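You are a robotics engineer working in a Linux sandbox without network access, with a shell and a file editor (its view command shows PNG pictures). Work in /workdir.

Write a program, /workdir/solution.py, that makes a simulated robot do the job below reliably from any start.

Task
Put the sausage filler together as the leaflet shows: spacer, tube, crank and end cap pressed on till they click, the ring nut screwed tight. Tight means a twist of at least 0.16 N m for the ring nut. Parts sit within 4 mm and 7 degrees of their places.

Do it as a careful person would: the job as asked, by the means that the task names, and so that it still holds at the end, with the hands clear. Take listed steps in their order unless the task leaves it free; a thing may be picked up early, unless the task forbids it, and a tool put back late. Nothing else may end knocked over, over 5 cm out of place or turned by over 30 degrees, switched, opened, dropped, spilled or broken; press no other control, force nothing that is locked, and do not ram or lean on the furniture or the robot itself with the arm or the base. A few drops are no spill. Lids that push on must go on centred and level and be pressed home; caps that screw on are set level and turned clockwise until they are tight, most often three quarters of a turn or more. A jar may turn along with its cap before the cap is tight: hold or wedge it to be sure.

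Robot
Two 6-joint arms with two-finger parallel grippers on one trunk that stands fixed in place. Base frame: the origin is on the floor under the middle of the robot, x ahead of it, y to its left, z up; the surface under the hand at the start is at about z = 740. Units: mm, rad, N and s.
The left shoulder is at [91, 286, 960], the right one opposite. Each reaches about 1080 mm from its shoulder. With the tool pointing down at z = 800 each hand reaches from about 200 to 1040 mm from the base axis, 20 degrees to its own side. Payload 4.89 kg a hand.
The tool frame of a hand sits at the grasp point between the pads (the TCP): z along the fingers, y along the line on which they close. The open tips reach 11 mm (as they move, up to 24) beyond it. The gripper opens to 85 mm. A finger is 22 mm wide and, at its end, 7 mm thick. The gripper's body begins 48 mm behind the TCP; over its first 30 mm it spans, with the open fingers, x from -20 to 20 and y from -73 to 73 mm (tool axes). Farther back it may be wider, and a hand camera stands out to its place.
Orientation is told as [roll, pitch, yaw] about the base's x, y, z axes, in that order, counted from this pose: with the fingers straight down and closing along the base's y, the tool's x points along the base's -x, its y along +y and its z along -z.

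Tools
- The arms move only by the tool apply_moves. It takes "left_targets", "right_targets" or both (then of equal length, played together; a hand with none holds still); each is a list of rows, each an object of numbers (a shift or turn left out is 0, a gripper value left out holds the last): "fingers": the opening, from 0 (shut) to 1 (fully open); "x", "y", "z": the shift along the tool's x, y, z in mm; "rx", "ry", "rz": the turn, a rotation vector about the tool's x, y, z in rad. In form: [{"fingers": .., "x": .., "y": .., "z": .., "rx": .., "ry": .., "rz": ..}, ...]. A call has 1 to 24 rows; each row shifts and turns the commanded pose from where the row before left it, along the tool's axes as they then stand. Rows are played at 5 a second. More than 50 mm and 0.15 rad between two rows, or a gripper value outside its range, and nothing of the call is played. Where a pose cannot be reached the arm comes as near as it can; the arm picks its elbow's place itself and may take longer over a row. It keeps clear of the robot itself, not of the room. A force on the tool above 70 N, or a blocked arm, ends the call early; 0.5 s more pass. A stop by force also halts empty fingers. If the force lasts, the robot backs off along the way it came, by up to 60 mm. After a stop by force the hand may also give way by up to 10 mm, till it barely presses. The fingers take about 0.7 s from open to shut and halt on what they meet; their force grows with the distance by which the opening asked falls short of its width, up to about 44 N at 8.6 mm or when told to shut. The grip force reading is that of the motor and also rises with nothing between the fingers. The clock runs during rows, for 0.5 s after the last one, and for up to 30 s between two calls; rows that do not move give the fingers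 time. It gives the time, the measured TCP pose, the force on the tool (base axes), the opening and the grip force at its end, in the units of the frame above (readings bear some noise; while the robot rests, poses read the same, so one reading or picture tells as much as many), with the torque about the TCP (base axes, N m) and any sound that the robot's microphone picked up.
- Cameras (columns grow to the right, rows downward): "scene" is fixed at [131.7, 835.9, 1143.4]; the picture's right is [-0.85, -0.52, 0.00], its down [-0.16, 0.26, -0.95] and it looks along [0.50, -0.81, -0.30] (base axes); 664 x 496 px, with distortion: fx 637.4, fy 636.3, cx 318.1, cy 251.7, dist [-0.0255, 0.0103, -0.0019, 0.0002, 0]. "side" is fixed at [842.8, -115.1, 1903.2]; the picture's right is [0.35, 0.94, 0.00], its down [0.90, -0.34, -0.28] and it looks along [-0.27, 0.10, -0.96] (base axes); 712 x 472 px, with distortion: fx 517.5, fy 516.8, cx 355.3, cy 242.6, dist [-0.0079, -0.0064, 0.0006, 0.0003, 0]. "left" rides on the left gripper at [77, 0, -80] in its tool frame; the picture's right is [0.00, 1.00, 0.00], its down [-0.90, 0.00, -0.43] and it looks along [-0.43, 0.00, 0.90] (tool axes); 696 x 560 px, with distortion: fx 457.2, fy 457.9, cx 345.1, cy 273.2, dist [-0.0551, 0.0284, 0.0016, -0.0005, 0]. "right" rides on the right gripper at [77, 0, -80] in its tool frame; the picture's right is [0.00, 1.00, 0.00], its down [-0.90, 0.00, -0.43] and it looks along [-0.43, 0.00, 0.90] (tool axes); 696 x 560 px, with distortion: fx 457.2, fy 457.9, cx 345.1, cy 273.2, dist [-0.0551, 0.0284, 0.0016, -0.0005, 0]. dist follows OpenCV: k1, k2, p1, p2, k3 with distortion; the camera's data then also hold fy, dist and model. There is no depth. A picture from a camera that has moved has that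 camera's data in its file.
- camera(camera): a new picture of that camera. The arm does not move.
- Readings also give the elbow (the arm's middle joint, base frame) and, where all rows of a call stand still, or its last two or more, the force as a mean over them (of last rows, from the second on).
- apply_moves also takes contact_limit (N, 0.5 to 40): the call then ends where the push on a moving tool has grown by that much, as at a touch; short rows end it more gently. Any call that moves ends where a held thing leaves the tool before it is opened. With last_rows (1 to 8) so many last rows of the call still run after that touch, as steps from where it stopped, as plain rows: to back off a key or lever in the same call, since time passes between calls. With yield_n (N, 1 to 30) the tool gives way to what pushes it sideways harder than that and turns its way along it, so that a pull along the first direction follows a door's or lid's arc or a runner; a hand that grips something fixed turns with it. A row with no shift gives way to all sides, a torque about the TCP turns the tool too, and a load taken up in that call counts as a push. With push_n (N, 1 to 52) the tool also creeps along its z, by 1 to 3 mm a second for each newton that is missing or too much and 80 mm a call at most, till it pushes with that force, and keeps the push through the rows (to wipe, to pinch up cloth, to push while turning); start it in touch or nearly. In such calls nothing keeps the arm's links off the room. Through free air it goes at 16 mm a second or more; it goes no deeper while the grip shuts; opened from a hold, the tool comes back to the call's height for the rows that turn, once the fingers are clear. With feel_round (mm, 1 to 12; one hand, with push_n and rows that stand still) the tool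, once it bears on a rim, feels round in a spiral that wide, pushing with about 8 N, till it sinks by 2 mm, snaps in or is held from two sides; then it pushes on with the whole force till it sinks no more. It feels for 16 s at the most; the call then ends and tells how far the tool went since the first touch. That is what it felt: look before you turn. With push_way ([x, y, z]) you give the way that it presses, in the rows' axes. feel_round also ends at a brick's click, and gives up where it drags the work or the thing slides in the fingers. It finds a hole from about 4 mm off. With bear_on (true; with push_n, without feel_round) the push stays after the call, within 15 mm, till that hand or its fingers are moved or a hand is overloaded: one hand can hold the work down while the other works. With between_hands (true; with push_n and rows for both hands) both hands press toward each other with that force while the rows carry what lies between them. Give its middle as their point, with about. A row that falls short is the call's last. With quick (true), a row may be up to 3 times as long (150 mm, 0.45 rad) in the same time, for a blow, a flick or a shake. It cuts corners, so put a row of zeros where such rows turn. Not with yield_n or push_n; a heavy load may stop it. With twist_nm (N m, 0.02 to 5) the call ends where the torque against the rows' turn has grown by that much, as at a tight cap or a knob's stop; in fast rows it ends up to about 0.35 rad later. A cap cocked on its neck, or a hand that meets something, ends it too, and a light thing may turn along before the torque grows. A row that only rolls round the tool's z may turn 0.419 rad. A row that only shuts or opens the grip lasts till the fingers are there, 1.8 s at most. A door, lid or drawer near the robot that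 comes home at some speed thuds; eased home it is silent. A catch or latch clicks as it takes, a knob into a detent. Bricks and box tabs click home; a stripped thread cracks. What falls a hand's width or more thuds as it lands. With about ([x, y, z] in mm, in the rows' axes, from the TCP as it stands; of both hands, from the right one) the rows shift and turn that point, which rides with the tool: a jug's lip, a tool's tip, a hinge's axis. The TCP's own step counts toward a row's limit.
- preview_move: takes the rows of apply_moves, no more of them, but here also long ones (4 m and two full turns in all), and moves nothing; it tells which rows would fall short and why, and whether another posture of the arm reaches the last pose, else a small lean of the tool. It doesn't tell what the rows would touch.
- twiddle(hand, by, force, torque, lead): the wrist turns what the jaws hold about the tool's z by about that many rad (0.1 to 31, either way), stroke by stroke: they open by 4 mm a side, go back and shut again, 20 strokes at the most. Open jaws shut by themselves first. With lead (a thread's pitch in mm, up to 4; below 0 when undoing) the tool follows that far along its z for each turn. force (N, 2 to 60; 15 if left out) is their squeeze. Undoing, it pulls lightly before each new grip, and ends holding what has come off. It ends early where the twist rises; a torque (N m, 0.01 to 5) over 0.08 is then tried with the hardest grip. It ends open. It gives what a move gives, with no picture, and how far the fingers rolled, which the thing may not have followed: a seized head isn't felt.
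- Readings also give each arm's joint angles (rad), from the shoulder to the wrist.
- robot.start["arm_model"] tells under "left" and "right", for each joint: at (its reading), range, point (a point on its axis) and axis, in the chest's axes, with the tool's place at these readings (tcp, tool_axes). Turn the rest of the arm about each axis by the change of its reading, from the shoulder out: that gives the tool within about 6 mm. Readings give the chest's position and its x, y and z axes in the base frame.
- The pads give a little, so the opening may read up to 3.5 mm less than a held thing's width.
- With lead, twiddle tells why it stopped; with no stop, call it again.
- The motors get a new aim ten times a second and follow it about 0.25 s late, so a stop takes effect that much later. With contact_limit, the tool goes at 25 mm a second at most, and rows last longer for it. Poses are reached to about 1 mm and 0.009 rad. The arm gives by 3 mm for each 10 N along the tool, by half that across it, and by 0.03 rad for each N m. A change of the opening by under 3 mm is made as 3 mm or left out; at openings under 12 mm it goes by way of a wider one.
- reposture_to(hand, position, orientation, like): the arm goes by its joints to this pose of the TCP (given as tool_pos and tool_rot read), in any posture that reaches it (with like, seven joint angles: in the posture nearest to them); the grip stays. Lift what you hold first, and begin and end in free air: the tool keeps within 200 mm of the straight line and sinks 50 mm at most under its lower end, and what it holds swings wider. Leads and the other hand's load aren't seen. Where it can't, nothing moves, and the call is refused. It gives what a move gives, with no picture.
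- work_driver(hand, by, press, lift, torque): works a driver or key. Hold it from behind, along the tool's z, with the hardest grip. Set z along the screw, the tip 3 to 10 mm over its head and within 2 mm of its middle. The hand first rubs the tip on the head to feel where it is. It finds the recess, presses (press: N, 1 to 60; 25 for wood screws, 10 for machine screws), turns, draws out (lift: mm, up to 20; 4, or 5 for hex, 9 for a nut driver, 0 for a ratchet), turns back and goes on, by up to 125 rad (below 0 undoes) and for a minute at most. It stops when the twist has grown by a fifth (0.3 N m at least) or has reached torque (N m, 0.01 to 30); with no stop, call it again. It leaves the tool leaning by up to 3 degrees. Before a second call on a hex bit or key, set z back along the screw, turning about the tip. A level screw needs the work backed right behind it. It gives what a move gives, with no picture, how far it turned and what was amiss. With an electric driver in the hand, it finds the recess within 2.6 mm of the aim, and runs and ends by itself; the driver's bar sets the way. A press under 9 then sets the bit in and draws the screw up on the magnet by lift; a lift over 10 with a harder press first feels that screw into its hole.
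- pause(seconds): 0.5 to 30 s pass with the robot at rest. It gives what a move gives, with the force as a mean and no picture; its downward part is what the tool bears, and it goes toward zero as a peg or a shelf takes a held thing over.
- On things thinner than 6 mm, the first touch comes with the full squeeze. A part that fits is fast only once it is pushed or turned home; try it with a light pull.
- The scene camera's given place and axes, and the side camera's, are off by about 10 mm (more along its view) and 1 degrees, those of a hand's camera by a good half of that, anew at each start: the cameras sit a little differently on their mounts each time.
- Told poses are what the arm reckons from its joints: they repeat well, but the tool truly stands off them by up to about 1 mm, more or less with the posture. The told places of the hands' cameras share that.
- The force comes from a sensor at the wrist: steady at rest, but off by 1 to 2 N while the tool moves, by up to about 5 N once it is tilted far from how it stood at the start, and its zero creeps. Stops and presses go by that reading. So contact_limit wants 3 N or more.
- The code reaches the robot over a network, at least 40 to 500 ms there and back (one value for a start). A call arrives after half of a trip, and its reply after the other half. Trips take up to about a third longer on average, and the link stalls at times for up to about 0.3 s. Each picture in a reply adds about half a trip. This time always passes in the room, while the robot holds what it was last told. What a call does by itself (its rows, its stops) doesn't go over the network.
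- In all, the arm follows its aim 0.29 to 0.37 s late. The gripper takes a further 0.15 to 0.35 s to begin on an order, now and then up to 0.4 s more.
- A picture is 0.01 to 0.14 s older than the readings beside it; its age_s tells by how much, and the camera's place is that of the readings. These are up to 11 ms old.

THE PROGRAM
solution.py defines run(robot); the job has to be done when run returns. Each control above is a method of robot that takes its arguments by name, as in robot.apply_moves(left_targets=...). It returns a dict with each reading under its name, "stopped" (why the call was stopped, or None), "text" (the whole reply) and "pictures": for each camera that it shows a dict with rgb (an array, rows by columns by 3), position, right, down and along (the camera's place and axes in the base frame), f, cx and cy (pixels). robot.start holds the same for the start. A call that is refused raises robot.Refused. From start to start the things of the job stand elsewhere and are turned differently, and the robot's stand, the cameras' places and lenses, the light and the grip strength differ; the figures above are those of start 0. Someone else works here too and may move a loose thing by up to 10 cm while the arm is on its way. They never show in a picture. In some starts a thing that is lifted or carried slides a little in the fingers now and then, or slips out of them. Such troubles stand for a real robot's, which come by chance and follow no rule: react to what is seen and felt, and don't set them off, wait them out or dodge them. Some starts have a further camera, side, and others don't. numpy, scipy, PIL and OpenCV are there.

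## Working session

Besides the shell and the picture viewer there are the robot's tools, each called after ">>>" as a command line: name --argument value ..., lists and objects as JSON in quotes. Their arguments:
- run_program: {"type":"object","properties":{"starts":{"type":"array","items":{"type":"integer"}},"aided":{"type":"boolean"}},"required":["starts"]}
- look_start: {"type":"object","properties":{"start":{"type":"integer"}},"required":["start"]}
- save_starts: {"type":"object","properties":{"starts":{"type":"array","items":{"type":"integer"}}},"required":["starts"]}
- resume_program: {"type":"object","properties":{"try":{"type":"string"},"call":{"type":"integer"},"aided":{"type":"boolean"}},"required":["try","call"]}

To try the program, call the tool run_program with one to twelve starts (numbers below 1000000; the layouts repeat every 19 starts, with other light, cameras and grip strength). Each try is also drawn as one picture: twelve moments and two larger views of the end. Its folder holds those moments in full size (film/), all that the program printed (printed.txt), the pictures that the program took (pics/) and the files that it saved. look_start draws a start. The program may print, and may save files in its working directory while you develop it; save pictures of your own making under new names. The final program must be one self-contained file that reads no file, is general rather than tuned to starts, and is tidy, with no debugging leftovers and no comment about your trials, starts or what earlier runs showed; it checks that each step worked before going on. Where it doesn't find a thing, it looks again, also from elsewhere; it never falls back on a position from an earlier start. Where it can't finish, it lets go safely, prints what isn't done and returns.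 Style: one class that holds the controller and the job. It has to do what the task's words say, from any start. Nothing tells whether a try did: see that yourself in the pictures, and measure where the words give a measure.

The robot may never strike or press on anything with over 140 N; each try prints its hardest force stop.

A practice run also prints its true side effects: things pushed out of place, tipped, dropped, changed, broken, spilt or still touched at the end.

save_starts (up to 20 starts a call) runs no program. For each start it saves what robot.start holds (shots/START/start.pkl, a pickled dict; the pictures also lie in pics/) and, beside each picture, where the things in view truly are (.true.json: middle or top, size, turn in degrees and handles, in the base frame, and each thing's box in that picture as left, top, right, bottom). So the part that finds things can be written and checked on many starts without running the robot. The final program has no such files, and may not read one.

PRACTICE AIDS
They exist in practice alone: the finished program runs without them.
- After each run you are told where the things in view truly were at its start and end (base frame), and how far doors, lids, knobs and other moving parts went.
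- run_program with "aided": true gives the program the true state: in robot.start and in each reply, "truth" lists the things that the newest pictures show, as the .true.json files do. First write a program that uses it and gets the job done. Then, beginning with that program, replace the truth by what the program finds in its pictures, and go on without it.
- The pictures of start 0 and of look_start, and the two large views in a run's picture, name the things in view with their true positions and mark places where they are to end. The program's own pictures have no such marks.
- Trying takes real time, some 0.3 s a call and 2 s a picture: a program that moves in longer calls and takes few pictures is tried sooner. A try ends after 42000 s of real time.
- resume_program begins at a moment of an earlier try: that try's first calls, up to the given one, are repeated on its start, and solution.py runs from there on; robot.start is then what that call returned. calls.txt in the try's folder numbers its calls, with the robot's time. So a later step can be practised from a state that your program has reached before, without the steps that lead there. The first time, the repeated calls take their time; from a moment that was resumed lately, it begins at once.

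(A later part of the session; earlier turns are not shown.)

View /workdir/tmp/a.png

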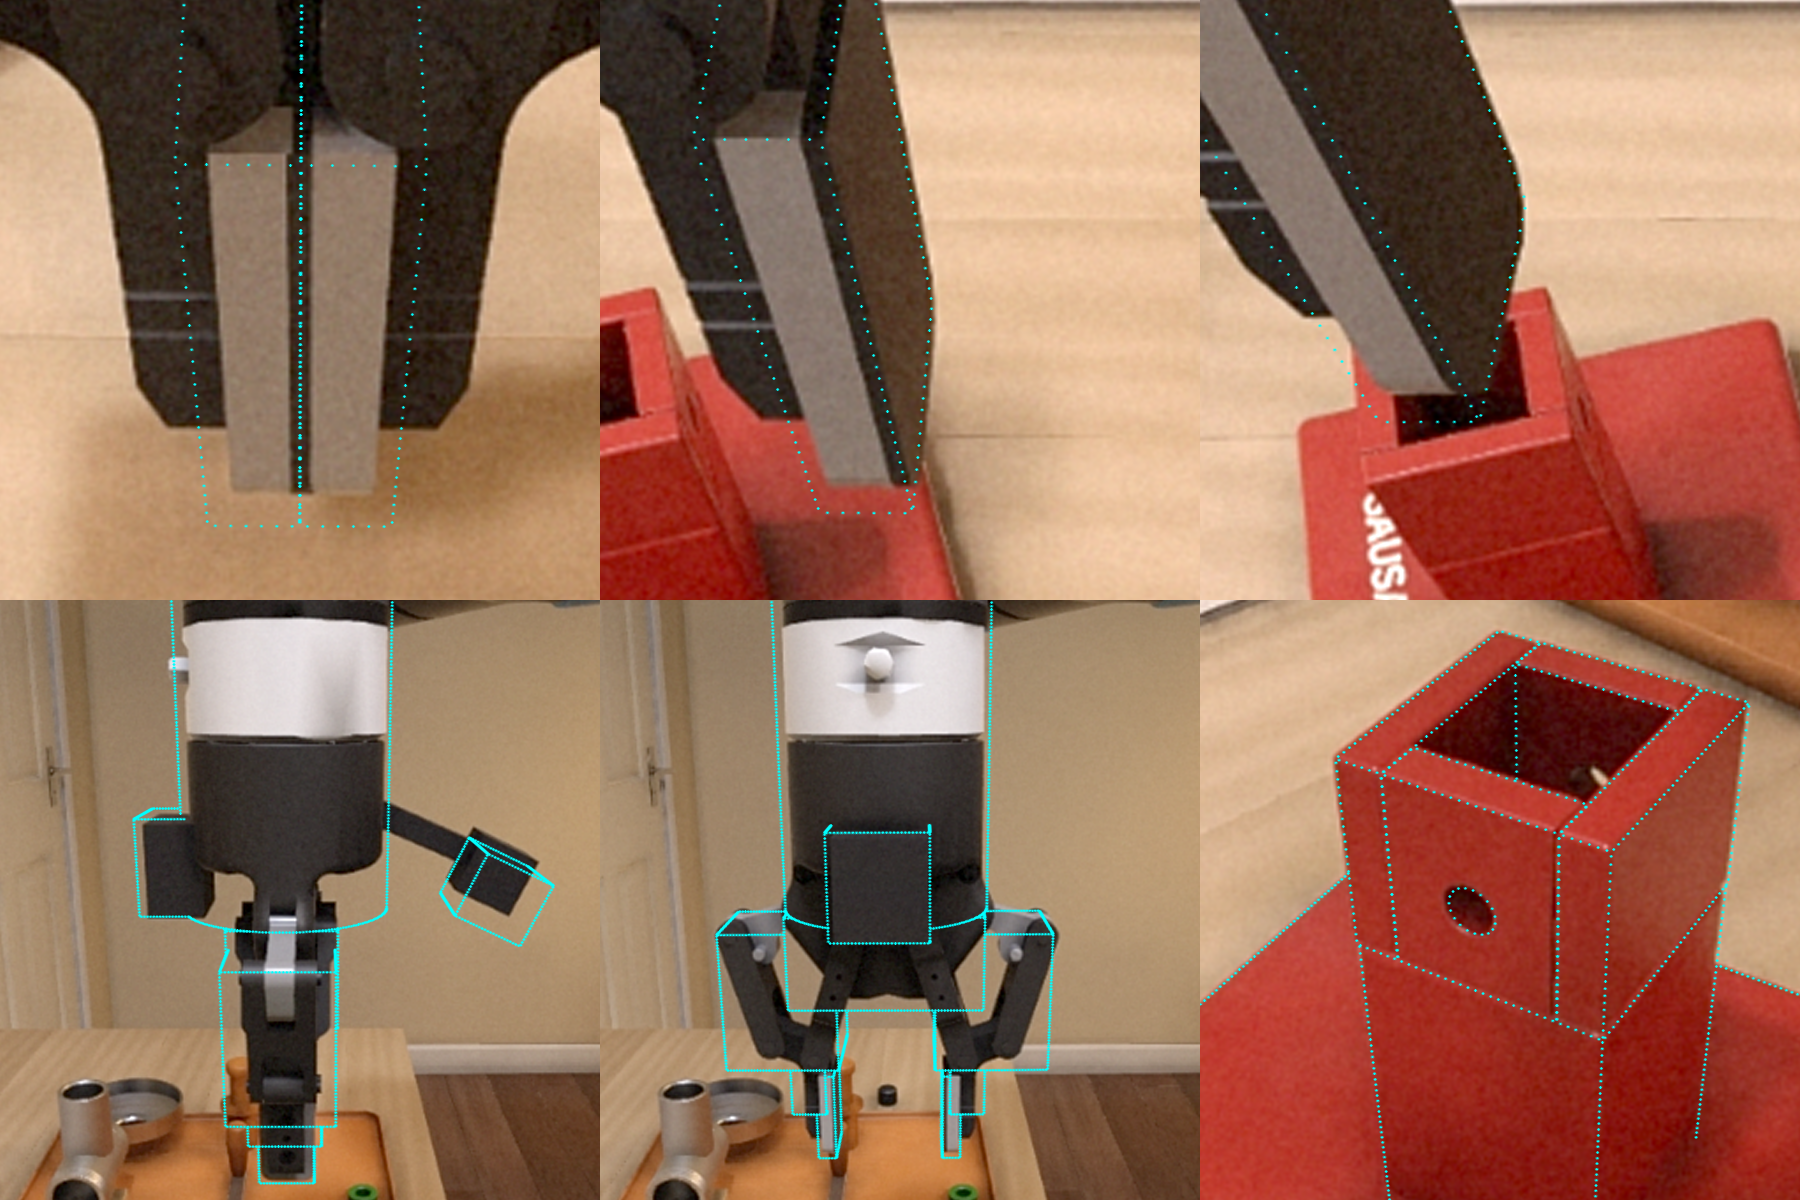

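```bash
cd /workdir && ls -la && cat vis.py
```

```text
total 80
drwxr-xr-x  8 agent agent 4096 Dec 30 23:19 .
drwxr-xr-x 22 root  root  4096 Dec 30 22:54 ..
drwxr-xr-x  2 agent agent 4096 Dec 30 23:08 __pycache__
-rw-r--r--  1 agent agent 3895 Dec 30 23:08 dev.py
-rw-r--r--  1 agent agent 6048 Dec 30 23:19 dims.py
-rw-r--r--  1 agent agent 1246 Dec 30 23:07 kin.py
-rw-r--r--  1 agent agent 1193 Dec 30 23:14 lib0.py
-rw-r--r--  1 agent agent 1954 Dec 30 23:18 meas.py
drwxr-xr-x  2 agent agent 4096 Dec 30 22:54 pics
drwxr-xr-x  6 agent agent 4096 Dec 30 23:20 runs
-rw-r--r--  1 agent agent 1596 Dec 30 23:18 shapes0.py
drwxr-xr-x 21 agent agent 4096 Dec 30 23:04 shots
-rw-r--r--  1 agent agent 1945 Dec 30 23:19 solution.py
drwxr-xr-x  3 agent agent 4096 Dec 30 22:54 start0
drwxr-xr-x  2 agent agent 4096 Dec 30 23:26 tmp
-rw-r--r--  1 agent agent 8871 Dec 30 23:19 vis.py
from types import SimpleNamespace as Data

import cv2
import numpy as np
from scipy.spatial.transform import Rotation

EX, EY, EZ = np.eye(3)


# ---------------------------------------------------------------- poses (4 x 4, mm)

def unit(v):
    v = np.asarray(v, float)
    return v / np.linalg.norm(v, axis=-1, keepdims=True)


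def pose(place=(0, 0, 0), axes=np.eye(3)):
    T = np.eye(4)
    T[:3, :3], T[:3, 3] = axes, place
    return T


def shift(x=0, y=0, z=0):
    return pose((x, y, z))


def turn(axis, degrees):
    return pose(axes=cv2.Rodrigues(np.radians(degrees) * unit(axis))[0])


def twist(v):
    """The pose for a shift and a rotation vector."""
    return pose(v[:3], cv2.Rodrigues(np.array(v[3:], float))[0])


def untwist(T):
    return np.r_[T[:3, 3], Rotation.from_matrix(T[:3, :3]).as_rotvec()]


def inv(T):
    return pose(-T[:3, :3].T @ T[:3, 3], T[:3, :3].T)


def moved(T, points):
    return np.asarray(points, float) @ T[:3, :3].T + T[:3, 3]


def frame(z, y, place=(0, 0, 0)):
    """The pose with this z axis and with its y axis as near as can be to y."""
    z = unit(z)
    x = unit(np.cross(y, z))
    return pose(place, np.c_[x, np.cross(z, x), z])


# ---------------------------------------------------------------- solids

def lathe(outline, at=np.eye(4), soft=()):
    """A turned solid round the z of `at`; soft corners of its (r, z) outline show no edge."""
    a = np.array(outline, float)
    b = np.roll(a, -1, 0)
    normals = unit((b - a)[:, ::-1] * (1, -1))
    normals *= np.sign(np.sum(a[:, 0] * b[:, 1] - a[:, 1] * b[:, 0]))
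    return Data(kind="lathe", a=a, b=b, normals=normals, at=at, back=inv(at), soft=soft)


def block(x, y, z, at=np.eye(4)):
    lo, hi = np.array([x, y, z], float).T
    return Data(kind="block", lo=lo, hi=hi, at=at, back=inv(at))


def ring(radius, at):
    """A circle that shows as an edge and hides nothing."""
    return Data(kind="ring", radius=radius, at=at, back=inv(at))


def circle_samples(r, z, step):
    n = max(12, int(2 * np.pi * r / step + 0.637))
    t = np.arange(n) * 2 * np.pi / n
    return np.c_[r * np.cos(t), r * np.sin(t), z + 0 * t], np.c_[-np.sin(t), np.cos(t), 0 * t]


def line_samples(p, q, step):
    n = int(np.linalg.norm(q - p) / step + 0.637)
    s = (np.arange(n)[:, None] + 0.5) / max(n, 1)
    return p + s * (q - p), np.tile(unit(q - p), (n, 1))


def solid_edges(solid, eye, step):
    """Points and tangents on the edges and outlines of a solid, for an eye at this place."""
    eye = moved(solid.back, eye)
    runs = []
    if solid.kind == "ring":
        runs.append(circle_samples(solid.radius, 0, step))
    elif solid.kind == "lathe":
        far, bearing = np.hypot(*eye[:2]), np.arctan2(eye[1], eye[0])
        for i, ((r, z), (r2, z2), (nr, nz)) in enumerate(zip(solid.a, solid.b, solid.normals)):
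            if r > 0:
                points, tangents = circle_samples(r, z, step)
                if i in solid.soft:
                    facing = solid.normals[[i - 1, i]] @ [points[:, :2] @ eye[:2] / r - r, eye[2] - points[:, 2]]
                    outline = facing[0] * facing[1] < 0
                    points, tangents = points[outline], tangents[outline]
                runs.append((points, tangents))
            if nr > 0.05:
                cosine = (r * nr - nz * (eye[2] - z)) / (nr * max(far, 1e-6))
                for side in (-1, 1) if abs(cosine) < 1 else ():
                    t = bearing + side * np.arccos(cosine)
                    out = np.array([np.cos(t), np.sin(t), 0])
                    runs.append(line_samples(r * out + z * EZ, r2 * out + z2 * EZ, step))
    else:
        for axis in range(3):
            for high in ((0, 0), (0, 1), (1, 0), (1, 1)):
                p, q = (np.where(np.insert(high, axis, end), solid.hi, solid.lo) for end in (0, 1))
                runs.append(line_samples(p, q, step))
    points, tangents = (np.vstack(part) for part in zip(*runs))
    return moved(solid.at, points), tangents @ solid.at[:3, :3].T


def hidden_by(solid, points, eye):
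    """Which of the points the solid hides from the eye."""
    if solid.kind == "ring":
        return np.zeros(len(points), bool)
    p = moved(solid.back, points)
    d = unit(moved(solid.back, eye) - p) + 1e-12
    if solid.kind == "block":
        t = np.sort([(solid.lo + 0.02 - p) / d, (solid.hi - 0.02 - p) / d], 0)
        return t[1].min(1) > np.maximum(t[0].max(1), 0.3)
    nr, nz = solid.normals.T
    offset = np.sum(solid.normals * solid.a, 1) - nz * p[:, 2:]
    slope = -nz * d[:, 2:]
    a = nr ** 2 * np.sum(d[:, :2] ** 2, 1)[:, None] - slope ** 2 + 1e-14
    b = nr ** 2 * np.sum(d[:, :2] * p[:, :2], 1)[:, None] - slope * offset
    c = nr ** 2 * np.sum(p[:, :2] ** 2, 1)[:, None] - offset ** 2
    square = np.where(nr == 0, 0, b * b - a * c)
    lo, hi = np.minimum(solid.a, solid.b) - 1e-3, np.maximum(solid.a, solid.b) + 1e-3
    hidden = np.zeros(len(p), bool)
    for sign in (-1, 1):
        t = (-b + sign * np.sqrt(np.abs(square))) / a
        r = np.hypot(p[:, :1] + t * d[:, :1], p[:, 1:2] + t * d[:, 1:2])
        z = p[:, 2:] + t * d[:, 2:]
        hidden |= np.any((square >= 0) & (t > 0.3) & (r >= lo[:, 0]) & (r <= hi[:, 0])
                         & (z >= lo[:, 1]) & (z <= hi[:, 1]), 1)
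    return hidden


# ---------------------------------------------------------------- pictures

def make_view(picture, mount=np.eye(4)):
    told = pose(picture["position"], Rotation.from_matrix(
        np.array([picture[k] for k in ("right", "down", "along")]).T).as_matrix())
    rgb = np.asarray(picture["rgb"], np.float32)
    return Data(told=told, eye=told @ mount, rgb=rgb,
                image=cv2.GaussianBlur(rgb * (150 / np.percentile(rgb, 90)), (0, 0), 0.7),
                f=np.array([picture["f"], picture["fy"]]), dist=np.array(picture["dist"], float),
                centre=np.array([picture["cx"], picture["cy"]]), size=np.array(rgb.shape[1::-1]))


def to_pixels(view, points):
    """Pixels of points that are given in the camera's frame."""
    z = np.maximum(points[..., 2], 1.0)
    x, y = np.clip(points[..., 0] / z, -1.5, 1.5), np.clip(points[..., 1] / z, -1.5, 1.5)
    k1, k2, p1, p2, _ = view.dist
    r2 = x * x + y * y
    gain = 1 + r2 * (k1 + k2 * r2)
    return np.stack([x * gain + 2 * p1 * x * y + p2 * (r2 + 2 * x * x),
                     y * gain + 2 * p2 * x * y + p1 * (r2 + 2 * y * y)], -1) * view.f + view.centre


def project(view, points):
    return to_pixels(view, moved(inv(view.eye), points))


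def sample(image, pixels):
    pixels = pixels.astype(np.float32)
    return cv2.remap(image, pixels[..., 0], pixels[..., 1], cv2.INTER_LINEAR, borderMode=cv2.BORDER_REPLICATE)


def edges(solids, T, view, step=2.0, screens=()):
    """Edge points and tangents (in the part's frame) that the view shows of a part at pose T."""
    eye = moved(inv(T), view.eye[:3, 3])
    points, tangents = (np.vstack(part) for part in zip(*(solid_edges(s, eye, step) for s in solids)))
    pixels = project(view, moved(T, points))
    keep = np.all((pixels > 4) & (pixels < view.size - 5), 1)
    for shapes, place in [(solids, T), *screens]:
        local, origin = moved(inv(place) @ T, points), moved(inv(place), view.eye[:3, 3])
        for solid in shapes:
            keep[keep] = ~hidden_by(solid, local[keep], origin)
    return points[keep], tangents[keep]


def pixel_normals(view, points, tangents):
    """Pixels of edge points (base frame), the edges' normals there, and how little each is foreshortened."""
    pixels = project(view, points)
    along = project(view, points + 0.1 * tangents) - pixels
    length = np.linalg.norm(along, axis=1) + 1e-9
    full = 0.1 * view.f[0] / np.linalg.norm(points - view.eye[:3, 3], axis=1)
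    return pixels, along[:, ::-1] * (1, -1) / length[:, None], np.minimum(length / full, 1)


def find_edges(view, pixels, normals, reach):
    """For each point the offset (px) along its normal to the likeliest edge, and that edge's clearness (0 to 1)."""
    offsets = np.arange(-np.ceil(reach) - 2, np.ceil(reach) + 2.1, 0.5)
    line = pixels[:, None] + offsets[:, None] * normals[:, None]
    side = (normals[:, ::-1] * (1, -1))[:, None]
    profile = sum(sample(view.image, line + k * side) for k in (-1.5, 0, 1.5)) / 3
    slope = np.linalg.norm(profile[:, 2:] - profile[:, :-2], axis=2)
    before, here, after = slope[:, :-2], slope[:, 1:-1], slope[:, 2:]
    level = here / (2.5 + 0.025 * profile[:, 2:-2].mean(2))
    clear = np.where((here >= before) & (here > after), level ** 3 / (1 + level ** 3), 0)
    where = offsets[2:-2] + 0.25 * (before - after) / np.minimum(before - 2 * here + after, -1e-6)
    best = np.argmax(clear * here ** 0.3 * np.exp(-0.5 * (offsets[2:-2] / (0.7 * reach)) ** 2), 1)
    rows = np.arange(len(best))
    return np.clip(where[rows, best], -reach - 2, reach + 2), clear[rows, best]
```

```bash
cd /workdir && cat lib0.py kin.py dev.py meas.py
```

```text
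import numpy as np, cv2, pickle, json, glob
from scipy.spatial.transform import Rotation as Rot
def K(p): return np.array([[p['f'],0,p['cx']],[0,p.get('fy',p['f']),p['cy']],[0,0,1.]])
def Rc(p): return np.array([p['right'],p['down'],p['along']],float).T
def ray(p,uv):
    uv=np.asarray(uv,float).reshape(-1,1,2)
    n=cv2.undistortPoints(uv,K(p),np.array(p['dist'],float)).reshape(-1,2)
    return np.c_[n,np.ones(len(n))]@Rc(p).T
def onz(p,uv,z):
    d=ray(p,uv); o=np.array(p['position'])
    return o+d*((z-o[2])/d[:,2:3])
def proj(p,X):
    X=(np.asarray(X,float).reshape(-1,3)-p['position'])@Rc(p)
    return cv2.projectPoints(X,np.zeros(3),np.zeros(3),K(p),np.array(p['dist'],float))[0].reshape(-1,2)
def start(s): return pickle.load(open(f'/workdir/shots/{s}/start.pkl','rb'))
def snaps(run):
    return [pickle.load(open(f,'rb')) for f in sorted(glob.glob(f'/workdir/runs/{run}*/snap*.pkl'))]
def bright(im,g=.7):
    im=im.astype('f4'); return (np.clip(im/np.percentile(im,99),0,1)**g*255).astype('u1')
def sheet(ims,n,path):
    ims=list(ims)
    while len(ims)%n: ims.append(ims[0]*0)
    cv2.imwrite(path,np.vstack([np.hstack(ims[i:i+n]) for i in range(0,len(ims),n)])[:,:,::-1])
import numpy as np
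from scipy.spatial.transform import Rotation as Rot
R0=np.diag([-1.,1,-1])
def rot(rpy): return Rot.from_euler('xyz',rpy).as_matrix()@R0
def rv(v): return Rot.from_rotvec(v).as_matrix()
class Arm:
    def __init__(s,m,chest):
        k=[0,1,3,4,5,6]
        s.q0=np.array(m['at'])[k]; s.rng=np.array(m['range'])[k]
        s.P=np.array(m['point'])[k]+chest; s.A=np.array(m['axis'])[k]; s.A/=np.linalg.norm(s.A,axis=1)[:,None]
        s.tcp=np.array(m['tcp'])+chest; s.Rt=np.array(m['tool_axes']).T
    def fk(s,q):
        R=np.eye(3); t=np.zeros(3); P=[];A=[]
        for i in range(6):
            P.append(R@s.P[i]+t); A.append(R@s.A[i])
            Ri=rv(s.A[i]*(q[i]-s.q0[i]))
            t=R@(s.P[i]-Ri@s.P[i])+t; R=R@Ri
        return R@s.tcp+t,R@s.Rt,np.array(P),np.array(A)
    def ik(s,p,R,q,it=40):
        q=np.array(q,float)
        for _ in range(it):
            pp,RR,P,A=s.fk(q)
            e=np.r_[(p-pp)/300,Rot.from_matrix(R@RR.T).as_rotvec()]
            if np.linalg.norm(e)<1e-4: return q,True
            J=np.vstack([np.cross(A,pp-P).T/300,A.T])
            d=np.linalg.solve(J.T@J+1e-4*np.eye(6),J.T@e)
            q=np.clip(q+d/max(1,np.abs(d).max()/.3),s.rng[:,0],s.rng[:,1])
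        return q,False
import numpy as np, os, sys, pickle
from kin import *
K6=[0,1,3,4,5,6]
CAM_P=np.array([77,0,-80.]); _s,_c=.43,np.sqrt(1-.43**2)
CAM_R=np.array([[0,1,0],[-_c,0,-_s],[-_s,0,_c]]).T
def unit(v): v=np.asarray(v,float); return v/np.linalg.norm(v)
def frame(z,y):
    z=unit(z); y=np.asarray(y,float); y=unit(y-z*(y@z)); return np.c_[np.cross(y,z),y,z]
class B:
    def __init__(s,r):
        s.r=r; s.last=r.start; s.truth={}; s.n=0; s.log=[]
        s.arm={h:Arm(pickle.load(open('/workdir/shots/0/start.pkl','rb'))['arm_model'][h],np.array([0,0,960.])) for h in('left','right')}
        s.p={};s.R={}
        s.note(r.start)
        for h in('left','right'): s.sync(h)
    def note(s,r):
        s.last={**{k:v for k,v in s.last.items() if k.startswith(('left','right'))},**r}
        for t in r.get('truth',[]): s.truth[t['name']]=t
        return r
    def sync(s,h): s.p[h]=np.array(s.last[h+'_tool_pos']); s.R[h]=rot(s.last[h+'_tool_rot'])
    def q(s,h): return np.array(s.last[h+'_joint angles'])[K6]
    def path(s,p0,Ra,p,R,step=45,ang=.14):
        w=Rot.from_matrix(Ra.T@R).as_rotvec()
        n=int(max(1,np.ceil(np.linalg.norm(p-p0)/step),np.ceil(np.linalg.norm(w)/ang)))
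        return [(p0+(p-p0)*(i+1)/n,Ra@rv(w*(i+1)/n)) for i in range(n)]
    def can(s,h,*poses):
        q=s.q(h); p0,Ra=s.p[h],s.R[h]
        for p,R in poses:
            for pp,RR in s.path(p0,Ra,p,R,90,.3):
                q,ok=s.arm[h].ik(pp,RR,q)
                if not ok or abs(np.sin(q[4]))<.15 or q[2]<.15: return False
            p0,Ra=p,R
        return True
    def go(s,h,p,R=None,step=45,fingers=None,still=0,quiet=False,**k):
        p=np.array(p,float); R=s.R[h] if R is None else R
        p0,Ra=s.p[h],s.R[h]; rows=[]
        for pp,RR in s.path(p0,Ra,p,R,step):
            d=Ra.T@(pp-p0); w=Rot.from_matrix(Ra.T@RR).as_rotvec()
            rows.append(dict(x=d[0],y=d[1],z=d[2],rx=w[0],ry=w[1],rz=w[2])); p0,Ra=pp,RR
        if fingers is not None: rows[0]['fingers']=fingers/85
        rows+=[dict(x=0)]*still
        for i in range(0,len(rows),24):
            s.note(s.r.apply_moves(**{h+'_targets':rows[i:i+24]},**k))
            if s.last['stopped']: break
        s.p[h]=p; s.R[h]=R
        err=np.array(s.last[h+'_tool_pos'])-p
        if s.last['stopped'] or np.linalg.norm(err)>15: s.sync(h)
        if not quiet: s.say(h,err)
        return s.last
    def say(s,h,err=None):
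        L=s.last; print('%.1f'%L['t'],h,L[h+'_tool_pos'],L[h+'_tool_rot'],'err',None if err is None else err.round(1),'F',L[h+'_wrist_force'],'T',L[h+'_torque'],'w',L[h+'_gripper_width'],L[h+'_finger_force'],L['stopped'],{k:v for k,v in L.items() if not k.startswith(('left','right','chest')) and k not in('t','text','pictures','truth','stopped')} or '')
    def grip(s,h,w):
        s.note(s.r.apply_moves(**{h+'_targets':[dict(fingers=w/85)]})); s.say(h); return s.last[h+'_gripper_width']
    def snap(s,cam,tag=''):
        r=s.note(s.r.camera(camera=cam))
        d={k:v for k,v in s.last.items() if k not in('text',)}; d['keys']=list(r); d['cam']=cam; d['tag']=tag
        pickle.dump(d,open('snap%03d.pkl'%s.n,'wb')); s.n+=1
        return r['pictures'][cam]
    def viewpose(s,c,az,el,d):
        az,el=np.radians([az,el])
        along=np.array([np.cos(az)*np.cos(el),np.sin(az)*np.cos(el),-np.sin(el)])
        right=np.array([-np.sin(az),np.cos(az),0])
        R=np.c_[right,np.cross(along,right),along]@CAM_R.T
        return np.asarray(c,float)-along*d-R@CAM_P,R
    def view(s,h,c,az,el,d,tag='',safe=940):
        p,R=s.viewpose(c,az,el,d)
        a=s.p[h].copy(); a[2]=max(a[2],safe); b=p.copy(); b[2]=max(b[2],safe)
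        if not s.can(h,(a,s.R[h]),(b,R),(p,R)): print('cannot',tag,az,el); return
        if a[2]>s.p[h][2]: s.go(h,a,quiet=True)
        s.go(h,b,R,quiet=True)
        if b[2]>p[2]: s.go(h,p,R,quiet=True)
        if s.last['stopped']: s.say(h)
        return s.snap(h,tag)
import sys; sys.path.insert(0,'/workdir')
from lib0 import snaps, sheet, bright
from vis import *
import pickle
def overlay(v,items,zoom=3,box=None,size=560):
    """items: (solids,T)"""
    uv=[project(v,moved(T,edges(s,T,v,1.2,[it for it in items if it[0] is not s])[0])) for s,T in items]; uv=np.vstack(uv)
    if box is None:
        c=(uv.max(0)+uv.min(0))/2; r=(uv.max(0)-uv.min(0)).max()/2+12
    else: c,r=np.array(box[:2]),box[2]
    k=size/2/r
    A=np.array([[-k,0,size/2+k*c[0]],[0,-k,size/2+k*c[1]]])
    im=cv2.warpAffine(bright(v.rgb),A,(size,size),flags=cv2.INTER_CUBIC)
    for p in uv@A[:,:2].T+A[:,2]: cv2.circle(im,tuple(np.round(p*16).astype(int)),12,(0,255,255),-1,cv2.LINE_AA,4)
    return im
def survey(run='004',mount='mount8'):
    M=pickle.load(open(f'/workdir/tmp/{mount}.pkl','rb')); G={}; TR={}
    for d in snaps(run):
        v=make_view(d['pictures'][d['cam']],M[d['cam']]); v.hand=d['cam']
        G.setdefault(d['tag'].split()[-1],[]).append(v)
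        for t in d['truth']: TR[t['name'].split()[-1]]=t
    return G,TR
def tpose(n,t):
    c=np.array(t['centre'],float); yaw=t['yaw']
    if n=='barrel': return pose([c[0],c[1],803])@turn(EZ,yaw)
    if n=='auger': return pose(c)@turn(EZ,yaw-90)
    if n=='pin': return pose(c)@turn(EZ,yaw+90)
    T=pose([c[0],c[1],t['foot_top_z'][0]])@turn(EZ,yaw)
    return T@shift(-36) if n=='crank' else T
def fit0(s,T,V,reaches=(8,6,4,3,2,1.5,1.5),sig=(5,5,1,.002,.002,.05)):
    T0=T.copy()
    for reach in reaches:
        H=np.diag(1/np.array(sig)**2.); g=-H@untwist(inv(T0)@T)
        for v in V:
            P,D=edges(s,T,v)
            uv,n,w0=pixel_normals(v,moved(T,P),D@T[:3,:3].T)
            e,c=find_edges(v,uv,n,reach)
            J=np.stack([np.sum((project(v,moved(T@twist(d*1e-3),P))-uv)*n,1)*1e3 for d in np.eye(6)],1)
            w=w0*c/(1+(e/(reach*.6))**2)*.1
            H+=J.T@(J*w[:,None]); g+=J.T@(w*e)
        T=T@twist(np.linalg.solve(H,g))
    return T
```

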